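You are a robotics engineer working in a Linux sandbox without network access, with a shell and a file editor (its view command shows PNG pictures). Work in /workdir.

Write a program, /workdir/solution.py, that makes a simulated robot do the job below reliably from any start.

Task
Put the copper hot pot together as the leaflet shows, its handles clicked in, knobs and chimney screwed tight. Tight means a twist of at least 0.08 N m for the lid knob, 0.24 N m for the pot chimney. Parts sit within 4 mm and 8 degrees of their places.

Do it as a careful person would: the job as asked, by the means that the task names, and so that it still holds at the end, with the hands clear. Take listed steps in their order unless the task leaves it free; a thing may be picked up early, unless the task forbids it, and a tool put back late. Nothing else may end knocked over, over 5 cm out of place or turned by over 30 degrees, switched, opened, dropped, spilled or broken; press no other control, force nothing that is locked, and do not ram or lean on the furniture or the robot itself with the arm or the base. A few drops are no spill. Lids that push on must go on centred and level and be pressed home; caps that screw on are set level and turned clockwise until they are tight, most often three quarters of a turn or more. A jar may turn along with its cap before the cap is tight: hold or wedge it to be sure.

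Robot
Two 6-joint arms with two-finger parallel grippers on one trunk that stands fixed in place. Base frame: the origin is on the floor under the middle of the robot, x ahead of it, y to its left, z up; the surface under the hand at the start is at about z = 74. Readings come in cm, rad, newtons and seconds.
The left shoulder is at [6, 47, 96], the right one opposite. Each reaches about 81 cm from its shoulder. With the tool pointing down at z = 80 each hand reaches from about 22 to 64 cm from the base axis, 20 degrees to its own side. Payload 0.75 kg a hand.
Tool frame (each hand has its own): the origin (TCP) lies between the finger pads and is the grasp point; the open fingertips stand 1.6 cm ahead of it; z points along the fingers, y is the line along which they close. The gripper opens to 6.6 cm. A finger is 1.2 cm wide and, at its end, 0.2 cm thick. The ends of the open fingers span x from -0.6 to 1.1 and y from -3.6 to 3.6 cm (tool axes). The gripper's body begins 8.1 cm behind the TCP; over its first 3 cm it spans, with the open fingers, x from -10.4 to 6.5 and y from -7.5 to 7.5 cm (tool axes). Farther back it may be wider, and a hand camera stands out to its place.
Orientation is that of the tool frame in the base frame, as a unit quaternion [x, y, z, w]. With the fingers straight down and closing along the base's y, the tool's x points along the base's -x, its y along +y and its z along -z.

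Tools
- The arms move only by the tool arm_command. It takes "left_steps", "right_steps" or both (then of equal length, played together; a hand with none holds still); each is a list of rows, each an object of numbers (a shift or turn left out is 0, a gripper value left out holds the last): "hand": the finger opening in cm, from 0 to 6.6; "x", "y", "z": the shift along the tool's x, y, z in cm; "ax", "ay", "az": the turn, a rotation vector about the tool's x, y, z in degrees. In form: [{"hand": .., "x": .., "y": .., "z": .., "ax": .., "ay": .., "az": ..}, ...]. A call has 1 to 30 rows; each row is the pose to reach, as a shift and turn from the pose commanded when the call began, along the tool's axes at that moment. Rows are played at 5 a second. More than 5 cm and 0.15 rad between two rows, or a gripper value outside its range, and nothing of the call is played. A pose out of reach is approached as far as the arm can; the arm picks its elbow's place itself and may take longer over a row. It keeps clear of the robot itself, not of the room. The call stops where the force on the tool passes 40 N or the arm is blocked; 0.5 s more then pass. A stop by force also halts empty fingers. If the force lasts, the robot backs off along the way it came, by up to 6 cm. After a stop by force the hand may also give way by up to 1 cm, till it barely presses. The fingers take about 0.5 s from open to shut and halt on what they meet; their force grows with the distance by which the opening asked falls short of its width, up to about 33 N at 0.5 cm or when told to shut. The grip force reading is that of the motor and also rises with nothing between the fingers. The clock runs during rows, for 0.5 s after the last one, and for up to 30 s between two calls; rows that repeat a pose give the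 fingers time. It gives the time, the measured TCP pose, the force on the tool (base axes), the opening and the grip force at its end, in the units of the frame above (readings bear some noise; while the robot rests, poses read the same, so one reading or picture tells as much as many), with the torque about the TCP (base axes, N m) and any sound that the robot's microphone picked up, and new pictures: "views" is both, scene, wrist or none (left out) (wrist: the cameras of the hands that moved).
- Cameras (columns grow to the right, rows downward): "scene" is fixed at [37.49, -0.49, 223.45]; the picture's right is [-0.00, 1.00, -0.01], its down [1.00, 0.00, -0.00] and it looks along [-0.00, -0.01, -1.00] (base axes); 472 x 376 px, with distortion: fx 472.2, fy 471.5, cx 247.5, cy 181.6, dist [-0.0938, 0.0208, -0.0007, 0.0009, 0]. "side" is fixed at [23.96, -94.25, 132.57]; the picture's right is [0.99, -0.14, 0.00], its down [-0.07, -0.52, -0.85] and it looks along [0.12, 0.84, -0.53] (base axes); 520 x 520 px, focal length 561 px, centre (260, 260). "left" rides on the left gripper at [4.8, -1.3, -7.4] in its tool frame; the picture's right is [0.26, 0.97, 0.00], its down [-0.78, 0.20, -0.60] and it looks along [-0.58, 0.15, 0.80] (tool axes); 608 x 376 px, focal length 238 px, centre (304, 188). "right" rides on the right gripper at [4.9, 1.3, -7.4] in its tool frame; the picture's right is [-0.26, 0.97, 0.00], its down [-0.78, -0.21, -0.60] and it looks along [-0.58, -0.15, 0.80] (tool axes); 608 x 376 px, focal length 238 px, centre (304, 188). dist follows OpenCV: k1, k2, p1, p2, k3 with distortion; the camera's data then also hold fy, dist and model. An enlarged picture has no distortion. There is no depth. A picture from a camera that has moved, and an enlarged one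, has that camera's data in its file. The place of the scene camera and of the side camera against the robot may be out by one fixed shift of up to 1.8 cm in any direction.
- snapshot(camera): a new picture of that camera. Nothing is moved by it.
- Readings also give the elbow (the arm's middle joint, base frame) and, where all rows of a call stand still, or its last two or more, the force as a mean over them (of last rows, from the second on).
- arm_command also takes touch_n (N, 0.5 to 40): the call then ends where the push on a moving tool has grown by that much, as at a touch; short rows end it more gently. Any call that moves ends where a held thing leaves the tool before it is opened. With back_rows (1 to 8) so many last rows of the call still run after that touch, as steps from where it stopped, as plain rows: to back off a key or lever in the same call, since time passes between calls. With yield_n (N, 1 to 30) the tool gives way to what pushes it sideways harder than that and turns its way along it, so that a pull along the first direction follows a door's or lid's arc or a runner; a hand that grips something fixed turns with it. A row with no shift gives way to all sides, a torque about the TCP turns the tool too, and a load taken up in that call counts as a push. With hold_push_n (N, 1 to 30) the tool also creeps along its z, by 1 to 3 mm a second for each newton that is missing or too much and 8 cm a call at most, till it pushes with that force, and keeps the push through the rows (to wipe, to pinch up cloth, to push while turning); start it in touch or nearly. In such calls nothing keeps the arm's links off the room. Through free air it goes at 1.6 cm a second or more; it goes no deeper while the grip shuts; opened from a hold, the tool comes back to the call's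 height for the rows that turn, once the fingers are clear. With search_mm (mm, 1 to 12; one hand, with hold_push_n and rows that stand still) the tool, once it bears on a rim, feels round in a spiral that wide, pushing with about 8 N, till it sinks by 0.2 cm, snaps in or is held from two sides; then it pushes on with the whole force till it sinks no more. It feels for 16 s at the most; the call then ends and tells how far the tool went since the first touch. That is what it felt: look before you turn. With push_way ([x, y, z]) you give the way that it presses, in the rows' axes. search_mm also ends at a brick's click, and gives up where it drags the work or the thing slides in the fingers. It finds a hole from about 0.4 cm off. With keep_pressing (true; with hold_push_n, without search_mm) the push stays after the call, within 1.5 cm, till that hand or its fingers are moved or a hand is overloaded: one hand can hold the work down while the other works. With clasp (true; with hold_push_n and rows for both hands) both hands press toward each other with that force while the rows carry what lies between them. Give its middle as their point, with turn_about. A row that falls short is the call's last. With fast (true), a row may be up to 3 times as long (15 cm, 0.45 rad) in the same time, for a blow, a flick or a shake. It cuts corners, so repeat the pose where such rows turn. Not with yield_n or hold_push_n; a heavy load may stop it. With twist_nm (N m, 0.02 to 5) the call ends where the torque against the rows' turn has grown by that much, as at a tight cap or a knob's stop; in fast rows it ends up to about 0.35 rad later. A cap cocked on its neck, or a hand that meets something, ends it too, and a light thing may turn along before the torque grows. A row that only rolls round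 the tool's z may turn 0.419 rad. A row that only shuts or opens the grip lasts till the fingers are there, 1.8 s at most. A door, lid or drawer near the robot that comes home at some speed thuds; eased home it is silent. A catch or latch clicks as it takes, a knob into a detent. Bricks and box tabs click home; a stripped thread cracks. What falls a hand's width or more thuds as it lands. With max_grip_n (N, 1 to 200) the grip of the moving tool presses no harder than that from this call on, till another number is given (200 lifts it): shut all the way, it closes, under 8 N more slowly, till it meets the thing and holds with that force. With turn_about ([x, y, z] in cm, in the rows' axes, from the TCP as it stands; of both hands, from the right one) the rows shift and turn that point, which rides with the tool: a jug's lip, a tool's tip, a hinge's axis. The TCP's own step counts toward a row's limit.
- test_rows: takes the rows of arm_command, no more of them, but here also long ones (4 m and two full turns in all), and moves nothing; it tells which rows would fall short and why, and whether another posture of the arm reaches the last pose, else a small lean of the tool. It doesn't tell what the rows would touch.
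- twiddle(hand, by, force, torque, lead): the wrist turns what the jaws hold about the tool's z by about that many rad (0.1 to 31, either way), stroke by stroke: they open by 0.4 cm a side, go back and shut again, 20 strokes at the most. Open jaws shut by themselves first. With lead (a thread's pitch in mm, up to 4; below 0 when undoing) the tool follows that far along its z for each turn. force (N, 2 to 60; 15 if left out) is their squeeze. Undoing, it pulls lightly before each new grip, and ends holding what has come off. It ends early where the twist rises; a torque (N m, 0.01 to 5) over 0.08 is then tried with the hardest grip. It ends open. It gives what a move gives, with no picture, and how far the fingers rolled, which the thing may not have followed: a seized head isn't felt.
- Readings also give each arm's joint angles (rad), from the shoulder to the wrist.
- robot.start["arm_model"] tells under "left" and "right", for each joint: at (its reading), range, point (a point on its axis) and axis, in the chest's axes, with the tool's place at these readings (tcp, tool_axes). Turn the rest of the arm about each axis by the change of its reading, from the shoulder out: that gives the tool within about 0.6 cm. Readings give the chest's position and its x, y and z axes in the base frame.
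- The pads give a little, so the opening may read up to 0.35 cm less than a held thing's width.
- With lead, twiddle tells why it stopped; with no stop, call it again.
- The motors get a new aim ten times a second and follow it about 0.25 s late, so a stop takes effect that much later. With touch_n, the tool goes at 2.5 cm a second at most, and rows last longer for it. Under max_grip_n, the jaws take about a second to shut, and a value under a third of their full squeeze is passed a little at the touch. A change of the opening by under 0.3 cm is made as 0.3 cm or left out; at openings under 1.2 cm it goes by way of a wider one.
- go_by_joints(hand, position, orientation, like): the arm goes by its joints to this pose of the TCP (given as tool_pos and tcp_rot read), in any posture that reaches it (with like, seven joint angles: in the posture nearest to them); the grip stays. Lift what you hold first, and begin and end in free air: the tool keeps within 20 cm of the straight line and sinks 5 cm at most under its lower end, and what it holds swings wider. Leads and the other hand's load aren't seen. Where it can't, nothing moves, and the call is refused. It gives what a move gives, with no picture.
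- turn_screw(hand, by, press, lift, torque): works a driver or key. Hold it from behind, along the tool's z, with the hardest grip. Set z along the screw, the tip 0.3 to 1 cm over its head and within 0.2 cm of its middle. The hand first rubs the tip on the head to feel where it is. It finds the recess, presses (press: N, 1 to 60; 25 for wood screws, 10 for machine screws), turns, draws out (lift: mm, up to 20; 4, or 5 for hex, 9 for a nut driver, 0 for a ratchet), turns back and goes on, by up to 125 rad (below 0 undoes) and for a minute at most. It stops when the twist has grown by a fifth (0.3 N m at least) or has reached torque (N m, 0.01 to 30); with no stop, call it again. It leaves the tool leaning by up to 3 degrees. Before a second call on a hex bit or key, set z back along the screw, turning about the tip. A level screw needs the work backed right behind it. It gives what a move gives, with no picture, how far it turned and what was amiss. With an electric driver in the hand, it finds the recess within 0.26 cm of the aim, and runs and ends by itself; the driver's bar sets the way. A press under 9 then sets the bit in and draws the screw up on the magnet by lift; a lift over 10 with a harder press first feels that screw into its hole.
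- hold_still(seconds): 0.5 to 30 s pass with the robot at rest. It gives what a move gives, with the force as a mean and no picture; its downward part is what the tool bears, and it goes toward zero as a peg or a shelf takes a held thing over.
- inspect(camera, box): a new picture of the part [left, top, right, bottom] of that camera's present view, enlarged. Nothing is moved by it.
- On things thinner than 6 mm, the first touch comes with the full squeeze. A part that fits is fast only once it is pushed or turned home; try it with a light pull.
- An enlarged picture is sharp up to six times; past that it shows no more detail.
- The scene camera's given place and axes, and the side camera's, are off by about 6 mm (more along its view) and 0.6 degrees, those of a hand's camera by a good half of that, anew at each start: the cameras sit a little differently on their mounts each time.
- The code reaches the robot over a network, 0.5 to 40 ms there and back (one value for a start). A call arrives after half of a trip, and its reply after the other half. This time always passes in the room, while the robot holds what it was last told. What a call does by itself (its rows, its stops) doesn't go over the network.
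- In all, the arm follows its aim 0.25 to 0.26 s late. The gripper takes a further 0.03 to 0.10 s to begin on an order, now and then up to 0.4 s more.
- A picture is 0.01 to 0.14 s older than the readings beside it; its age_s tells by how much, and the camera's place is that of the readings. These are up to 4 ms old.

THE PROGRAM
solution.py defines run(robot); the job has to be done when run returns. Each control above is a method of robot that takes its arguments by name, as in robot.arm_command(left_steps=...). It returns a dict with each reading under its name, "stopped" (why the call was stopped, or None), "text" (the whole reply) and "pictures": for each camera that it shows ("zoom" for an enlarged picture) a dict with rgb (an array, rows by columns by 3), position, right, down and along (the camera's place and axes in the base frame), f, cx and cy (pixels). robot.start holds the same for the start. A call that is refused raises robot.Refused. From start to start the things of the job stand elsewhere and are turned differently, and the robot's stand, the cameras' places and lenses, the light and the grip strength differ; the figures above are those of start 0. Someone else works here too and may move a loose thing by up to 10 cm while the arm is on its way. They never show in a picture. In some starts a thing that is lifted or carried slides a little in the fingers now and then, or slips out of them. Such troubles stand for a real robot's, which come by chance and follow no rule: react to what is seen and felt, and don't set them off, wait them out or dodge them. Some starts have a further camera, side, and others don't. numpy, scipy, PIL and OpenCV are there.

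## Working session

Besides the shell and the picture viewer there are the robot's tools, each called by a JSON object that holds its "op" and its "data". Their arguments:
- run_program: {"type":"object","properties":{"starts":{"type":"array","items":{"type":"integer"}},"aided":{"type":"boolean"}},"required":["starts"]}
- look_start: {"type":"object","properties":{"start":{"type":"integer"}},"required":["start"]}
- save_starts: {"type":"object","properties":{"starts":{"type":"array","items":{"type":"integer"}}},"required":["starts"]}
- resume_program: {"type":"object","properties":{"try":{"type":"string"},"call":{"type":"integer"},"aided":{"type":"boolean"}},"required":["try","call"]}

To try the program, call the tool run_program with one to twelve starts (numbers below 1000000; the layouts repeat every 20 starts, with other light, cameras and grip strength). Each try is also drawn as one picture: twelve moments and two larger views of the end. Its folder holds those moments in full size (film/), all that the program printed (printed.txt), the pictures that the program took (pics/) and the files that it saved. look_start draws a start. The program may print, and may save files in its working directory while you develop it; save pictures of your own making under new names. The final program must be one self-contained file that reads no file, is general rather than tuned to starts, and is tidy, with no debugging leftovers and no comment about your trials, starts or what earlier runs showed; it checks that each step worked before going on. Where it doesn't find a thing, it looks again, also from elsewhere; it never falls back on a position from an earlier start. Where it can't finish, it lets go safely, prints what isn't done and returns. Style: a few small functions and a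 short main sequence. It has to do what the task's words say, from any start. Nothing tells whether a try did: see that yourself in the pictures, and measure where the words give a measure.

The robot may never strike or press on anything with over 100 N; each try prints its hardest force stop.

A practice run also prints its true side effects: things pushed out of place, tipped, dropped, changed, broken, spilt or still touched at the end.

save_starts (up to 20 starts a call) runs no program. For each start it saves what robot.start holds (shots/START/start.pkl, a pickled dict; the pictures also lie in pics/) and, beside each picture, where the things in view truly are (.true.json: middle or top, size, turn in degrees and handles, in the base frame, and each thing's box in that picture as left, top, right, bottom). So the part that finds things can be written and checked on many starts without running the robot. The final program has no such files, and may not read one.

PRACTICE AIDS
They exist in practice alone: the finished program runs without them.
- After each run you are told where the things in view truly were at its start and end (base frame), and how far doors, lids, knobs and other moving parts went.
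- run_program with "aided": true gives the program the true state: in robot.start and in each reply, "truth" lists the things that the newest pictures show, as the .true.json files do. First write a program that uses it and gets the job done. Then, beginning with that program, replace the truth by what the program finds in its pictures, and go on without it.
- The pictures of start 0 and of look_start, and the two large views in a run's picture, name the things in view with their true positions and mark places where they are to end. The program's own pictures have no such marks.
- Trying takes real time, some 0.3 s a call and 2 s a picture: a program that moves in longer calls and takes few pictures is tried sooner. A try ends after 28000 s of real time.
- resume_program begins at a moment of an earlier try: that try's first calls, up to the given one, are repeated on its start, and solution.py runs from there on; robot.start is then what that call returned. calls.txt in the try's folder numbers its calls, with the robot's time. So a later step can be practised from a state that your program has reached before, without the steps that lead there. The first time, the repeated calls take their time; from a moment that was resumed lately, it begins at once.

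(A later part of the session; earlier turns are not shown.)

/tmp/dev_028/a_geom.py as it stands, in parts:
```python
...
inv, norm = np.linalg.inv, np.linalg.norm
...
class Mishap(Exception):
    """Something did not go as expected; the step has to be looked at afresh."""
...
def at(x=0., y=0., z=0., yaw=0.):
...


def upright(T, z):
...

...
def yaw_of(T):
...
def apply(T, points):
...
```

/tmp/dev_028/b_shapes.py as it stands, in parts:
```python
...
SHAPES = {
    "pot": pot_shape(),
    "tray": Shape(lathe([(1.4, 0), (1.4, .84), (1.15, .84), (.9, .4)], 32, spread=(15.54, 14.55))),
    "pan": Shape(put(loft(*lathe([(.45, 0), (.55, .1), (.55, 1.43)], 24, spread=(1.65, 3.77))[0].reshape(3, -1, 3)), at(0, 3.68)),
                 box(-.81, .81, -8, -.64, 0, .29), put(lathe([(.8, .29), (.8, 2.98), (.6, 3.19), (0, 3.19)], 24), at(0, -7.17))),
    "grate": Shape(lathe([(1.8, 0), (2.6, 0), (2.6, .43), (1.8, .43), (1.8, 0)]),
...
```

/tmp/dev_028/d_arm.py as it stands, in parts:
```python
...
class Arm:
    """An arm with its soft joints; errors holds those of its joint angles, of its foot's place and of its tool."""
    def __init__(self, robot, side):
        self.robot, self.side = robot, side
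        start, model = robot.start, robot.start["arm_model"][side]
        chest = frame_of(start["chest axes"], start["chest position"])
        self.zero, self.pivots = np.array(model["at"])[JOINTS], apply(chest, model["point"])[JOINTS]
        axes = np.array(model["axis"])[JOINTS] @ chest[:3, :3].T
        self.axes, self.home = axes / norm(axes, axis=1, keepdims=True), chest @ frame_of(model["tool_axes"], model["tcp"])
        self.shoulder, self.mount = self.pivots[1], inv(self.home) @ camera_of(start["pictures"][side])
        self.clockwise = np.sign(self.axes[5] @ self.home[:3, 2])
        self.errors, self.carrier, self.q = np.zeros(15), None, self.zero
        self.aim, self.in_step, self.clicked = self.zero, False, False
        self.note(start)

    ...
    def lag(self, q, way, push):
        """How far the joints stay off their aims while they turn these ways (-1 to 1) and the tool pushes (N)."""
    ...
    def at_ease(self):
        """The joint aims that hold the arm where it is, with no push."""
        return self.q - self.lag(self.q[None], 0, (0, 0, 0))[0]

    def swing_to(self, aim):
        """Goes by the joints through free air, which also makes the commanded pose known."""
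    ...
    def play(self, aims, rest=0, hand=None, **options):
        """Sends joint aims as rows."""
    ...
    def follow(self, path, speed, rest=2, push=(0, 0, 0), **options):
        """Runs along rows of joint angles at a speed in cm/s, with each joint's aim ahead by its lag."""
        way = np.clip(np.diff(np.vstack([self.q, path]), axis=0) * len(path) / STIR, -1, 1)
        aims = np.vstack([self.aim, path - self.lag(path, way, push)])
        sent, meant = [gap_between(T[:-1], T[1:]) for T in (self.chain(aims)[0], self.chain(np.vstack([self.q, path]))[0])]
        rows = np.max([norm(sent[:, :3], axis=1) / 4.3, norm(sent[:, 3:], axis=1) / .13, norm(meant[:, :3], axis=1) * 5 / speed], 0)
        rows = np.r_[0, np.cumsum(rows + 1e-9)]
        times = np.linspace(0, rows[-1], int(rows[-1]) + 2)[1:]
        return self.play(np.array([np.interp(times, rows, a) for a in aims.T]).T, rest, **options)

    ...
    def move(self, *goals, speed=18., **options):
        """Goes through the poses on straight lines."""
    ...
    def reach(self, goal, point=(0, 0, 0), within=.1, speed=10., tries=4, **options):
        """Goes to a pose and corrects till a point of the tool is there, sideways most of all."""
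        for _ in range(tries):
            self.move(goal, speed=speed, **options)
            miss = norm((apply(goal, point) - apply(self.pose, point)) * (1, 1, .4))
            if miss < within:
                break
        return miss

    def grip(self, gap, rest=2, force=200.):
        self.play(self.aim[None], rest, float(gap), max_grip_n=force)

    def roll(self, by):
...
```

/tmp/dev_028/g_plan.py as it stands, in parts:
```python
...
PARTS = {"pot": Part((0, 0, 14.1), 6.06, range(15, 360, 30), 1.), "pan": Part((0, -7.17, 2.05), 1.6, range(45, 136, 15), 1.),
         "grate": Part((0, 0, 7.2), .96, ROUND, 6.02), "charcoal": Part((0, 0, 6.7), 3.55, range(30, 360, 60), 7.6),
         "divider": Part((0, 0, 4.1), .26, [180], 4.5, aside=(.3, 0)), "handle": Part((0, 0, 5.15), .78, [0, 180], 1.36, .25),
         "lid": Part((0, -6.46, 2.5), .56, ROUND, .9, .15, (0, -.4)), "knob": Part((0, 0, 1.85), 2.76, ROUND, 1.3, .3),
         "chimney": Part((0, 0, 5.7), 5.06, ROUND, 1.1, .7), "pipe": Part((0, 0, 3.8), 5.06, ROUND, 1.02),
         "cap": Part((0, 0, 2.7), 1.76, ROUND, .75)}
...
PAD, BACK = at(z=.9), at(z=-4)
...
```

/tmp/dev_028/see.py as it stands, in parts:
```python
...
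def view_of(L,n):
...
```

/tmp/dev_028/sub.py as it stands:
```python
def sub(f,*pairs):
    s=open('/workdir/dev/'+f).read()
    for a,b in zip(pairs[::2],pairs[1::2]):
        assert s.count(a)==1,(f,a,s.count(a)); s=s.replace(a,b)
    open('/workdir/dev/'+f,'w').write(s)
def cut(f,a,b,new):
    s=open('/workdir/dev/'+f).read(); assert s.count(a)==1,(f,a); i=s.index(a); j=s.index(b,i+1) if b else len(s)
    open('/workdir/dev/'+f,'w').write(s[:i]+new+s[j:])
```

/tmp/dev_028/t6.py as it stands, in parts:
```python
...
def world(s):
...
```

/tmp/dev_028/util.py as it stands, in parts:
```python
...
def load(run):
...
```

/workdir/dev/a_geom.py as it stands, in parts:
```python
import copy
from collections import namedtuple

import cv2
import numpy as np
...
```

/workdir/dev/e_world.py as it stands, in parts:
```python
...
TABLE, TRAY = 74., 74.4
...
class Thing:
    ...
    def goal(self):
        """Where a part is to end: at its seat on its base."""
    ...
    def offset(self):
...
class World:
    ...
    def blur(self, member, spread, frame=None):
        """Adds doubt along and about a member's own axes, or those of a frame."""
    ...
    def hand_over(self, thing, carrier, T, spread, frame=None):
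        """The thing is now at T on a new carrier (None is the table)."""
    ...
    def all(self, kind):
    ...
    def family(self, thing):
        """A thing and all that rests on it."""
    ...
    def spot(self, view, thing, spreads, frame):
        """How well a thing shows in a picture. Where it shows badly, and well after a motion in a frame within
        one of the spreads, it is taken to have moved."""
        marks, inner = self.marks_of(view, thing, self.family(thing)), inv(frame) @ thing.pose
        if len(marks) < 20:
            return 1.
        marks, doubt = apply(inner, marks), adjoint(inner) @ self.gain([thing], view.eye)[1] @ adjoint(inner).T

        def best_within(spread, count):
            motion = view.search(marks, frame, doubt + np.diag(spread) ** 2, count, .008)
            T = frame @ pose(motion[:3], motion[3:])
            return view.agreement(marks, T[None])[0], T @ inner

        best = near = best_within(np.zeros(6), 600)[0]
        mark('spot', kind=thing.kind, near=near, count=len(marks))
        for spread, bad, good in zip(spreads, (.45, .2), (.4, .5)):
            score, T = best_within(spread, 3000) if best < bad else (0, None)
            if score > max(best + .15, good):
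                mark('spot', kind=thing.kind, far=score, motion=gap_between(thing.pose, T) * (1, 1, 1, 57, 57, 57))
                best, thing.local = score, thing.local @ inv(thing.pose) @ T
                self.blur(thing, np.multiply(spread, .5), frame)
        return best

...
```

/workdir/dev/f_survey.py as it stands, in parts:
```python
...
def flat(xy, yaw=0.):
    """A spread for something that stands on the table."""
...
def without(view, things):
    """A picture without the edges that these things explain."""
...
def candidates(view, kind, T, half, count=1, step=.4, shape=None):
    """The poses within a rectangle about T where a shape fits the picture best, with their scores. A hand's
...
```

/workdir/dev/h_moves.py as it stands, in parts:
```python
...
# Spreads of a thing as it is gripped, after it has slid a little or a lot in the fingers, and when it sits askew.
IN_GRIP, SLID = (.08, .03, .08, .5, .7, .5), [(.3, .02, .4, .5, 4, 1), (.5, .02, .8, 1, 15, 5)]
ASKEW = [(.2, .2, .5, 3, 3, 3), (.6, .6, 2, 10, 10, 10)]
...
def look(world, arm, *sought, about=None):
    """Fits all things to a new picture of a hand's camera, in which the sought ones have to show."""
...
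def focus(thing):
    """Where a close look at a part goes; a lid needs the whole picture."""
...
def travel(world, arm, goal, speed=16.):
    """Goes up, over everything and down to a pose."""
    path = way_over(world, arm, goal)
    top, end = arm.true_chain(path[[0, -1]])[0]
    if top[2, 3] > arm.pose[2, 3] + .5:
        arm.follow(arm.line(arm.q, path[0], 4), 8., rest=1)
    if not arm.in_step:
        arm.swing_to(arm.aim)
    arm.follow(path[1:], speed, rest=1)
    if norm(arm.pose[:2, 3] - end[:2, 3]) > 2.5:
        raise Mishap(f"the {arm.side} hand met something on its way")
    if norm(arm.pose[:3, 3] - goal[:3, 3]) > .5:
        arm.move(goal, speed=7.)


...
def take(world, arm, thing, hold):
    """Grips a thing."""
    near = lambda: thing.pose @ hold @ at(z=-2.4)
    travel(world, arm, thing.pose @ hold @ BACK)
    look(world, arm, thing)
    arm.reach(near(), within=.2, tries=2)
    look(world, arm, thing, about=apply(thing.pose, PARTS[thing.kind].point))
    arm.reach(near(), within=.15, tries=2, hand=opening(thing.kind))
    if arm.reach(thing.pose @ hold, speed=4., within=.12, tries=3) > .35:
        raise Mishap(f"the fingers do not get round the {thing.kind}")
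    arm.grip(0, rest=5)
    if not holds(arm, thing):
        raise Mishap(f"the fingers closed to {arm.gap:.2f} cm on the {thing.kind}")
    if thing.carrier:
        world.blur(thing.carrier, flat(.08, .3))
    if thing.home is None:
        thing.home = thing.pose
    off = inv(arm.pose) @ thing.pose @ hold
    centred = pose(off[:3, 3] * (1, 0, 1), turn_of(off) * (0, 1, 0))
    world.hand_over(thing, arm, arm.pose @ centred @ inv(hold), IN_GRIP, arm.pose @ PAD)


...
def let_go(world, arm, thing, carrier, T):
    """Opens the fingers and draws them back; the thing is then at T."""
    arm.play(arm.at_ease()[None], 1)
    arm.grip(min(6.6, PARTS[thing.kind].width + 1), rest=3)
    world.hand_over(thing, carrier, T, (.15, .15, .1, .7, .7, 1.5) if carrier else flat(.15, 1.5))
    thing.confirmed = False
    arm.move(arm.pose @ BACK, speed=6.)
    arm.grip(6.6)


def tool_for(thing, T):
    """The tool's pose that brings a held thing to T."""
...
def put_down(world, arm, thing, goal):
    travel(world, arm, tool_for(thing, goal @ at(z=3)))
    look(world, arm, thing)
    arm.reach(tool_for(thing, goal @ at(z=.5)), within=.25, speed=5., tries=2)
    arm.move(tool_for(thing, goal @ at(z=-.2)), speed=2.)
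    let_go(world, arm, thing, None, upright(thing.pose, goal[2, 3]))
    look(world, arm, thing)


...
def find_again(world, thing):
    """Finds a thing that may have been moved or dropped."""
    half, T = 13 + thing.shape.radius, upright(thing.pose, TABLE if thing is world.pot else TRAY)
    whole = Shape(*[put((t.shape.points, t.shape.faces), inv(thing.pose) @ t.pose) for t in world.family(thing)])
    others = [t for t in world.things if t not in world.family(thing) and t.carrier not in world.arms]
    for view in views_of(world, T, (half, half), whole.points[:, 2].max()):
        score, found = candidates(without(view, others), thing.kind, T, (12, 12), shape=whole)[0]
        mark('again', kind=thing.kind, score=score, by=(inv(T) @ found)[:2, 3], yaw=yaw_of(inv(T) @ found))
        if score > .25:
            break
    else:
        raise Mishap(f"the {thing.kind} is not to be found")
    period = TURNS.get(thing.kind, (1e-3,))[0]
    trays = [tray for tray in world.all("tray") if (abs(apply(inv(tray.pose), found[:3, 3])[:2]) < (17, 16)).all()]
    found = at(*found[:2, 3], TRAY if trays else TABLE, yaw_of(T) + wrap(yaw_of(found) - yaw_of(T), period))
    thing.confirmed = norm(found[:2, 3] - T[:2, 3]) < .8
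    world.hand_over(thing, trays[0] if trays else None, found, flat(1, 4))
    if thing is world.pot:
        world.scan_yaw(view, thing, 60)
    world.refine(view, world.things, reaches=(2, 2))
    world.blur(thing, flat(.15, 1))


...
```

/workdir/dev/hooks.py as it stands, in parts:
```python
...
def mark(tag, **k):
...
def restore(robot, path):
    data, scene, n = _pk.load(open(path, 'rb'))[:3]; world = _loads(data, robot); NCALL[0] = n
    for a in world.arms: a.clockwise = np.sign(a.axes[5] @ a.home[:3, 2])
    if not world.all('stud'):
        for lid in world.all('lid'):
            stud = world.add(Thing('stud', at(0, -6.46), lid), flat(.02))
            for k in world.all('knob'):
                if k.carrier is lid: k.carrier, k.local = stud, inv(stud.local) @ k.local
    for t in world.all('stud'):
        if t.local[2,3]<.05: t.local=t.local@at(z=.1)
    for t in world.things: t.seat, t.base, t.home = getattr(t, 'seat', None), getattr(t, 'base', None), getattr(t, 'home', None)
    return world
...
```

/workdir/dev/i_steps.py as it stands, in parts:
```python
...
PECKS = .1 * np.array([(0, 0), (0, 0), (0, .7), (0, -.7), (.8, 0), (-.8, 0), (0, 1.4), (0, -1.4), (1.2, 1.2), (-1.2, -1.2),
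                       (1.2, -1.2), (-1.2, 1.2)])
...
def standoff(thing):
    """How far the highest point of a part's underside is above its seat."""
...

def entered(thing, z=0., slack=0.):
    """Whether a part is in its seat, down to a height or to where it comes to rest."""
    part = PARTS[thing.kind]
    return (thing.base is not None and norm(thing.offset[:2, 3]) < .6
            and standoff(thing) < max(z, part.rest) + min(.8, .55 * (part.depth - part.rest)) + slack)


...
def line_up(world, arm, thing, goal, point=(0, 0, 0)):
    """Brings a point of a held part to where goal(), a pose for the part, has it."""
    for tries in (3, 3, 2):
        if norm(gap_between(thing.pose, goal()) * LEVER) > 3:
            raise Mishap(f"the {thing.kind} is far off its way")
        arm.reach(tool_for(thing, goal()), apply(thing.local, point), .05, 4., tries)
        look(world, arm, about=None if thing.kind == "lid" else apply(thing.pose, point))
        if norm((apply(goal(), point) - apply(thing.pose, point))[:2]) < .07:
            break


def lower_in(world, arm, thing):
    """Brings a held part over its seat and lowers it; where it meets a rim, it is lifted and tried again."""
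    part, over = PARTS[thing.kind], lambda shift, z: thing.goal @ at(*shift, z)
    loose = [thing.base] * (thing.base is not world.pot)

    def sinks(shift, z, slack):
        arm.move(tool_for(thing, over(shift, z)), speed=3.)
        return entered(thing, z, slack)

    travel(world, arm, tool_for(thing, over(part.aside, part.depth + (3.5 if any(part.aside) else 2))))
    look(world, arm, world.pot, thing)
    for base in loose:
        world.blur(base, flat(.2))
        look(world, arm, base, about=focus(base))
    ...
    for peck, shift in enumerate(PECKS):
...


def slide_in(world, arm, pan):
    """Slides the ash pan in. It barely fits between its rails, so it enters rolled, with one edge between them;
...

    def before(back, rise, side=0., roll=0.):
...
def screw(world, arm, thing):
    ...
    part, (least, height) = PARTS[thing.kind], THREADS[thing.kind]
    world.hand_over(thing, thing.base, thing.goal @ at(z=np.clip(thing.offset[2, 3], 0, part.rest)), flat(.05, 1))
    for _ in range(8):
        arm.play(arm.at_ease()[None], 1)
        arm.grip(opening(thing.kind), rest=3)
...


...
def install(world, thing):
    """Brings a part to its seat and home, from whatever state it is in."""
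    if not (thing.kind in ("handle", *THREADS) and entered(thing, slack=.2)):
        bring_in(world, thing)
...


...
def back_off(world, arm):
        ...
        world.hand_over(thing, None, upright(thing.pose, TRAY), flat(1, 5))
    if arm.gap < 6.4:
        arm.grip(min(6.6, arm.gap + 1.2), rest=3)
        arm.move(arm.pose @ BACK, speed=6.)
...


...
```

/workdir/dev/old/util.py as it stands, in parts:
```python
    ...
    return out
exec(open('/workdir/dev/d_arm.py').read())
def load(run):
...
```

View /workdir/pics/m.png

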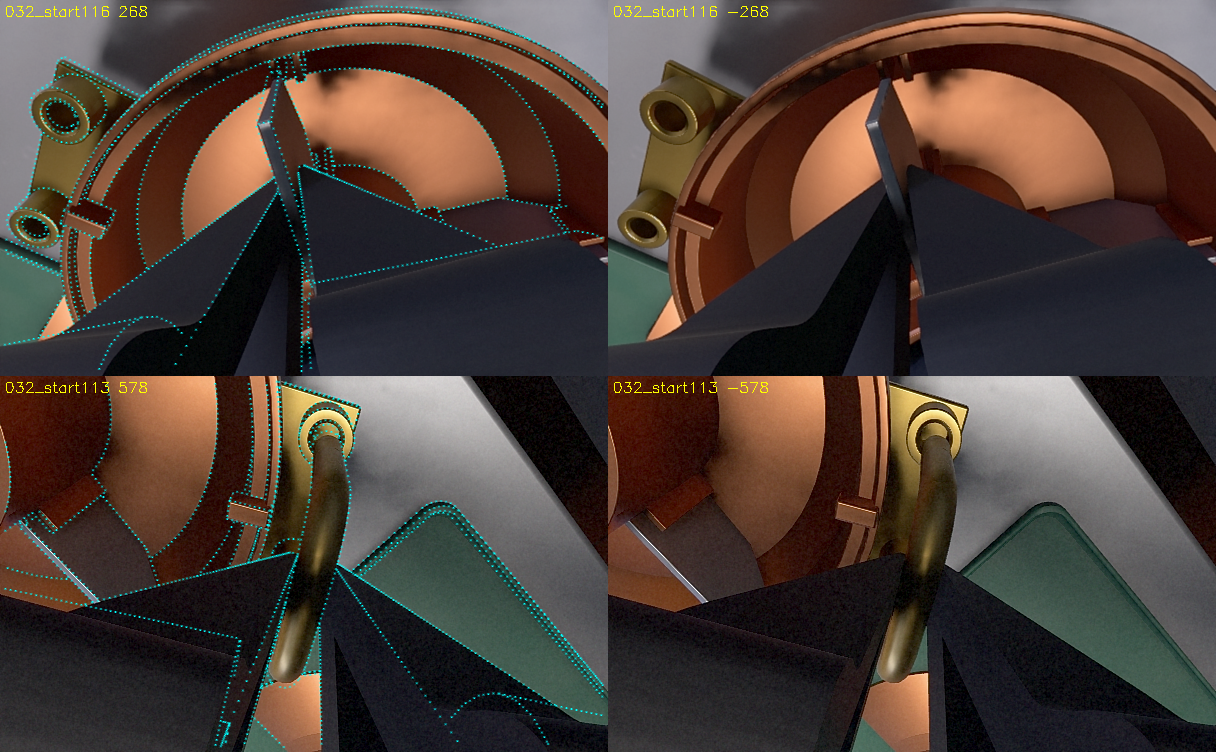

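```bash
cd /workdir && cp -r dev /tmp/dev_032 && python3 - <<'E'
import sys
sys.path.insert(0,'dev')
from sub import *
sub('d_arm.py',
"""        self.aim, self.in_step, self.clicked = self.zero, False, False
""","""        self.aim, self.trim, self.in_step, self.shut, self.clicked = self.zero, 0., False, False, False
""",
"""        return self.q - self.lag(self.q[None], 0, (0, 0, 0))[0]
""","""        return self.q - self.lag(self.q[None], 0, (0, 0, 0))[0] + self.trim
""",
"""        aims = np.vstack([self.aim, path - self.lag(path, way, push)])
""","""        aims, self.wanted = np.vstack([self.aim, path - self.lag(path, way, push) + self.trim]), path[-1]
""",
"""            self.move(goal, speed=speed, **options)
            miss""","""            self.move(goal, speed=speed, **options)
            self.trim = self.trim + np.clip(.4 * (self.wanted - self.q), -.005, .005)
            miss""",
"""        self.play(self.aim[None], rest, float(gap), max_grip_n=force)
""","""        self.shut = gap == 0
        self.play(self.aim[None], rest, float(gap), max_grip_n=force)
""")
sub('e_world.py',
"zip(spreads, (.45, .2), (.4, .5))","zip(spreads, (.55, .2), (.4, .45))",
"max(best + .15, good)","max(best + .17, good)")
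sub('h_moves.py',
"[(.3, .02, .4, .5, 4, 1), (.5, .02, .8, 1, 15, 5)]","[(.3, .02, .4, 2, 4, 1), (.5, .02, .8, 4, 15, 5)]",
"""    if not arm.in_step:
        arm.swing_to(arm.aim)
    arm.follow(""","""    if not arm.in_step:
        with suppress(Mishap):
            arm.swing_to(arm.aim)
    arm.trim = 0.
    arm.follow(""",
"""    thing.confirmed = False
    arm.move(""","""    thing.confirmed = arm.in_step = False
    arm.move(""",
"""    look(world, arm, thing)
    arm.reach(tool_for(thing, goal @ at(z=.5))""","""    look(world, arm)
    arm.reach(tool_for(thing, goal @ at(z=.5))""",
"""    let_go(world, arm, thing, None, upright(thing.pose, goal[2, 3]))
    look(world, arm, thing)
""","""    let_go(world, arm, thing, None, upright(thing.pose, goal[2, 3]))
""",
"if t not in world.family(thing) and t.carrier not in world.arms]","if t not in world.family(thing) and t.carrier not in world.arms and t.kind != \"tray\"]",
"""        score, found = candidates(without(view, others), thing.kind, T, (12, 12), shape=whole)[0]
""","""        score, found = max(candidates(without(view, others), thing.kind, T, (12, 12), 3, shape=whole), key=lambda one: one[0])
""")
sub('a_geom.py',"from collections import namedtuple\n","from collections import namedtuple\nfrom contextlib import suppress\n")
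sub('i_steps.py',
"""    for tries in (3, 3, 2):
""","""    for within, tries in ((.05, 3), (.07, 3), (.09, 5)):
""",
"apply(thing.local, point), .05, 4., tries)","apply(thing.local, point), within, 4., tries)",
"apply(thing.pose, point))[:2]) < .07:","apply(thing.pose, point))[:2]) < within + .02:",
"""    world.hand_over(thing, thing.base, thing.goal @ at(z=np.clip(thing.offset[2, 3], 0, part.rest)), flat(.05, 1))
""","""    world.hand_over(thing, thing.base, thing.goal @ at(z=np.clip(thing.offset[2, 3], 0, part.rest)), flat(.05, 1))
    thing.confirmed = True
""",
"    if arm.gap < 6.4:\n","    if arm.shut or arm.gap < 6.4:\n")
cut('i_steps.py','def lower_in','def slide_in','''def sinks(arm, thing, shift, rim, slack):
    """Lowers a held part from the height of its seat's rim, by short steps at first, as long as the hand follows."""
    rest = PARTS[thing.kind].rest
    for z in [rim - .7, *np.arange(rim - 1.3, 0, -1.6)]:
        if z > rest + .3:
            arm.move(tool_for(thing, thing.goal @ at(*shift, z)), speed=3.)
            if thing.offset[2, 3] > z + .3 + slack:
                return False
    arm.move(tool_for(thing, thing.goal @ at(*shift, rest - .25)), speed=3.)
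    return entered(thing, slack)


def lower_in(world, arm, thing):
    """Brings a held part over its seat and lowers it; where it meets a rim, it is lifted and tried again."""
    part, over = PARTS[thing.kind], lambda shift, z: thing.goal @ at(*shift, z)
    loose, rim = [thing.base] * (thing.base is not world.pot), part.depth
    travel(world, arm, tool_for(thing, over(part.aside, rim + (3.5 if any(part.aside) else 2.2))))
    look(world, arm, world.pot, thing)
    for base in loose:
        world.blur(base, flat(.2))
        look(world, arm, base, about=focus(base))
    arm.reach(tool_for(thing, over(part.aside, rim + 1.1)), thing.local[:3, 3], .15, 6., 2)
    for peck, shift in enumerate(PECKS):
        look(world, arm, thing, *loose, about=focus(thing))
        line_up(world, arm, thing, lambda: over(shift, rim + .55))
        down = sinks(arm, thing, shift, rim, .04 * peck)
        look(world, arm, about=focus(thing))
        mark('peck', down=down, height=standoff(thing), off=thing.offset[:3, 3])
        if down:
            return
        rim = np.clip(thing.offset[2, 3], rim, part.depth + .6)
        arm.move(at(z=rim + .7 - thing.offset[2, 3]) @ arm.pose, speed=4.)
        world.blur(thing, (.03, .01, .05, 1.5 if thing.kind == "handle" else .2, 1, .3), arm.pose @ PAD)
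        world.blur(thing.base, flat(.1 if loose else .02))
    raise Mishap(f"the {thing.kind} does not go in")


''')
sub('i_steps.py','''def entered(thing, z=0., slack=0.):
    """Whether a part is in its seat, down to a height or to where it comes to rest."""''','''def entered(thing, slack):
    """Whether a part is in its seat, down to where it comes to rest."""''',
"standoff(thing) < max(z, part.rest) +","standoff(thing) < part.rest +","entered(thing, slack=.2)","entered(thing, .2)")
sub('hooks.py',"    for a in world.arms: a.clockwise =","    for a in world.arms: a.trim, a.shut = getattr(a, 'trim', 0.), False\n    for a in world.arms: a.clockwise =")
E
cat dev/fake.py | head -70; cat dev/b.sh
```

```text
"""Kinematic smoke test: python3 dev/fake.py 0 1 2 (uses solution.py as built, no vision, no contact)."""
import os
os.environ['OMP_NUM_THREADS']='1'; os.environ['OPENBLAS_NUM_THREADS']='1'
import pickle,sys,time,numpy as np
sys.path[:0]=['/workdir','/workdir/dev']
import solution as S
import util as U
class Fake:
    class Refused(Exception): pass
    def __init__(s,n):
        s.n=n; s.start=pickle.load(open(f'/workdir/shots/{n}/start.pkl','rb')); s.A={h:S.Arm(s,h) for h in('left','right')}; s.r=dict(s.start); s.t=0; s.T={}; s.r['text']='click'; s.worst={}; s.calls=0
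    def put(s,h,T):
        a=s.A[h]; q,m=a.solve(T[None],a.q); a.q=q[0]; s.T[h]=T
        if m[0]>.05 or (abs(q[0,3:])>3.05).any() or q[0,4]>2.19: print('  LIMIT',h,q[0],m)
        s.r[h+'_tool_pos']=T[:3,3]; s.r[h+'_tcp_rot']=S.Rotation.from_matrix(T[:3,:3]).as_quat(); s.r[h+'_joint angles']=np.insert(q[0],2,0)
    def go_by_joints(s,hand,position,orientation,like):
        s.A[hand].q=np.array(like)[S.JOINTS]; s.put(hand,S.frame_of(S.Rotation.from_quat(orientation).as_matrix().T,position)); s.t+=2; return dict(s.r)
    def arm_command(s,**k):
        s.calls+=1
        for h in s.A:
            T0=P=s.T[h]
            for r in k.get(h+'_steps',[]):
                T=T0@S.pose([r.get(a,0) for a in 'xyz'],[r.get('a'+a,0) for a in 'xyz']); g=S.gap_between(P,T); P=T; s.t+=.2
                assert S.norm(g[:3])<5 and (S.norm(g[3:])<.15 or S.norm(g[:3])<1e-2 and S.norm(g[3:])<.419),g
                s.put(h,T)
                if 'hand' in r:
                    near=getattr(s,'taken',None)
                    s.r[h+'_finger_gap']=r['hand'] if r['hand']>0 else S.PARTS[near.kind].width
        s.t+=.5
        return dict(s.r)
def survey(w):
    o=pickle.load(open(f'/tmp/world{w.robot._r.n}.pkl','rb')); tt=U.truth_things(w.robot._r.n); w.robot._r.world=w; w.front=o.front
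    for t in o.things:
        T=t.pose; c=[T for n,T in tt if n==t.kind]
        if t.kind in('pot','divider'): T=S.at(*T[:3,3],S.yaw_of(min(c,key=lambda C:S.norm(C[:2,3]-T[:2,3]))))
        w.add(S.Thing(t.kind,S.upright(T,S.TABLE if t.kind in('pot','tray') else S.TRAY)),S.flat(.1,1))
    w.pot=w.all('pot')[0]
    for lid in w.all('lid'): w.add(S.Thing('stud',S.at(0,-6.46,.1),lid),S.flat(.02))
import itertools; CY=itertools.cycle([False,False,True])
class V:
    def __getattr__(s,k): return lambda *a,**k: np.ones((9,2,3))
if __name__=='__main__':
    import __main__; __main__.World,__main__.Thing,__main__.Arm,__main__.Shape=S.World,S.Thing,S.Arm,S.Shape
    S.survey=survey; S.World.refine=lambda w,v,things,*a,**k:{t:1. for t in things}; S.World.hand_view=lambda w,a,about=None:V()
    S.Arm.lag=lambda a,q,way,push:0*q; S.checkpoint=lambda *a:None; S.tightens=lambda a,l:(a.roll(5.4),next(CY))[1]; S.cut_corner=lambda *a:1.; S.World.scan_yaw=lambda *a:None; S.World.spot=lambda *a:1.
    import builtins
    U.World,U.Thing,U.Arm,U.Shape
    sys.modules['builtins'].__dict__.update(World=S.World,Thing=S.Thing,Arm=S.Arm,Shape=S.Shape)
    sys.modules['util'].__dict__.update(World=S.World,Thing=S.Thing,Arm=S.Arm,Shape=S.Shape)
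    _take,_choose=S.take,S.choose
    def take(w,a,t,hold,*r,**k):
        print(f'{a.side[0]}:{t.kind[:3]}/%.0f'%(180-S.tilt_of(hold)),end=' '); w.robot._r.taken=t; return _take(w,a,t,hold,*r,**k)
    S.take=take
    for n in map(int,sys.argv[1:]):
        f=Fake(n); t0=time.time(); print(n,end=' '); S.LOG.clear()
        try: S._run(S.Spy(f))
        except S.Mishap as e: print('MISHAP',e)
        print('t %.0f calls %d cpu %.0f'%(f.t,f.calls,time.time()-t0),flush=True)
cd /workdir; python3 dev/build.py $(cd dev; ls [a-o]_*.py | sed 's/.py$//') ${1:-z_main} hooks && python3 -c "import solution"
```

```bash
cd /workdir && python3 - <<'E'
import sys
sys.path.insert(0,'dev')
from sub import *
sub('d_arm.py',
"""        self.errors, self.carrier, self.q = np.zeros(15), None, self.zero
        self.aim, self.trim, self.in_step, self.shut, self.clicked = self.zero, 0., False, False, False
""","""        self.errors, self.trim, self.carrier = np.zeros(15), 0., None
        self.q = self.wanted = self.aim = self.zero
        self.in_step = self.shut = self.clicked = False
""",
'''"""Goes to a pose and corrects till a point of the tool is there, sideways most of all."""''','''"""Goes to a pose and corrects, trimming the aims, till a point of the tool is there, sideways most of all."""''')
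E
bash dev/b.sh && python3 dev/fake.py 0 11 | cut -c1-400; python3 - <<'E'
import sys
sys.path.insert(0,'/workdir/dev')
from util import *
from see import view_of
L=load('032_start130')
class T_:
    def __init__(s,k,T): s.shape,s.pose=SHAPES[k],T
for n,(x,y) in ((358,(46.9,44.7)),(436,(55.9,44.9)),(476,(54,43.4))):
    v,m=view_of(L,n); th=[T_(k,T) for k,T,c,g in m['things'] if k!='tray' and not(k=='handle' and norm(T[:2,3]-(x,y))<4)]
    print(n,[(round(s,2),T[:2,3].round(1).tolist(),round(yaw_of(T))) for s,T in candidates(without(v,th),'handle',at(x,y,TRAY),(12,12),3)])
E
```

```text
0 r:pot/8 l:pan/31 r:gra/0 r:cha/0 r:div/0 r:div/0 r:div/0 r:pot/0 r:div/0 l:han/8 r:pot/0 l:han/0 l:lid/24 r:pot/0 l:lid/8 l:kno/0 r:pot/0 l:kno/0 r:chi/0 r:pip/0 r:cap/0 the hot pot is put together
t 857 calls 500 cpu 15
11 r:pot/16 l:pan/24 r:gra/0 r:cha/0 r:div/0 r:div/0 r:div/0 r:pot/0 r:div/0 l:han/16 r:pot/0 l:han/0 l:lid/31 r:pot/0 l:lid/16 l:kno/16 r:kno/0 r:pot/0 l:kno/16 r:kno/0 r:chi/0 r:pip/8 r:cap/8 the hot pot is put together
t 875 calls 518 cpu 14
358 [(np.float32(1.19), [47.0, 44.5], 2), (np.float32(0.9), [48.0, 44.8], 166), (np.float32(0.79), [45.1, 43.4], 102)]
436 [(np.float32(1.28), [55.9, 45.0], 0), (np.float32(0.77), [61.8, 42.0], 92), (np.float32(0.77), [61.8, 33.7], 90)]
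476 [(np.float32(1.27), [55.9, 45.0], -2), (np.float32(0.77), [61.8, 42.2], 90), (np.float32(0.77), [61.9, 33.3], 90)]
```

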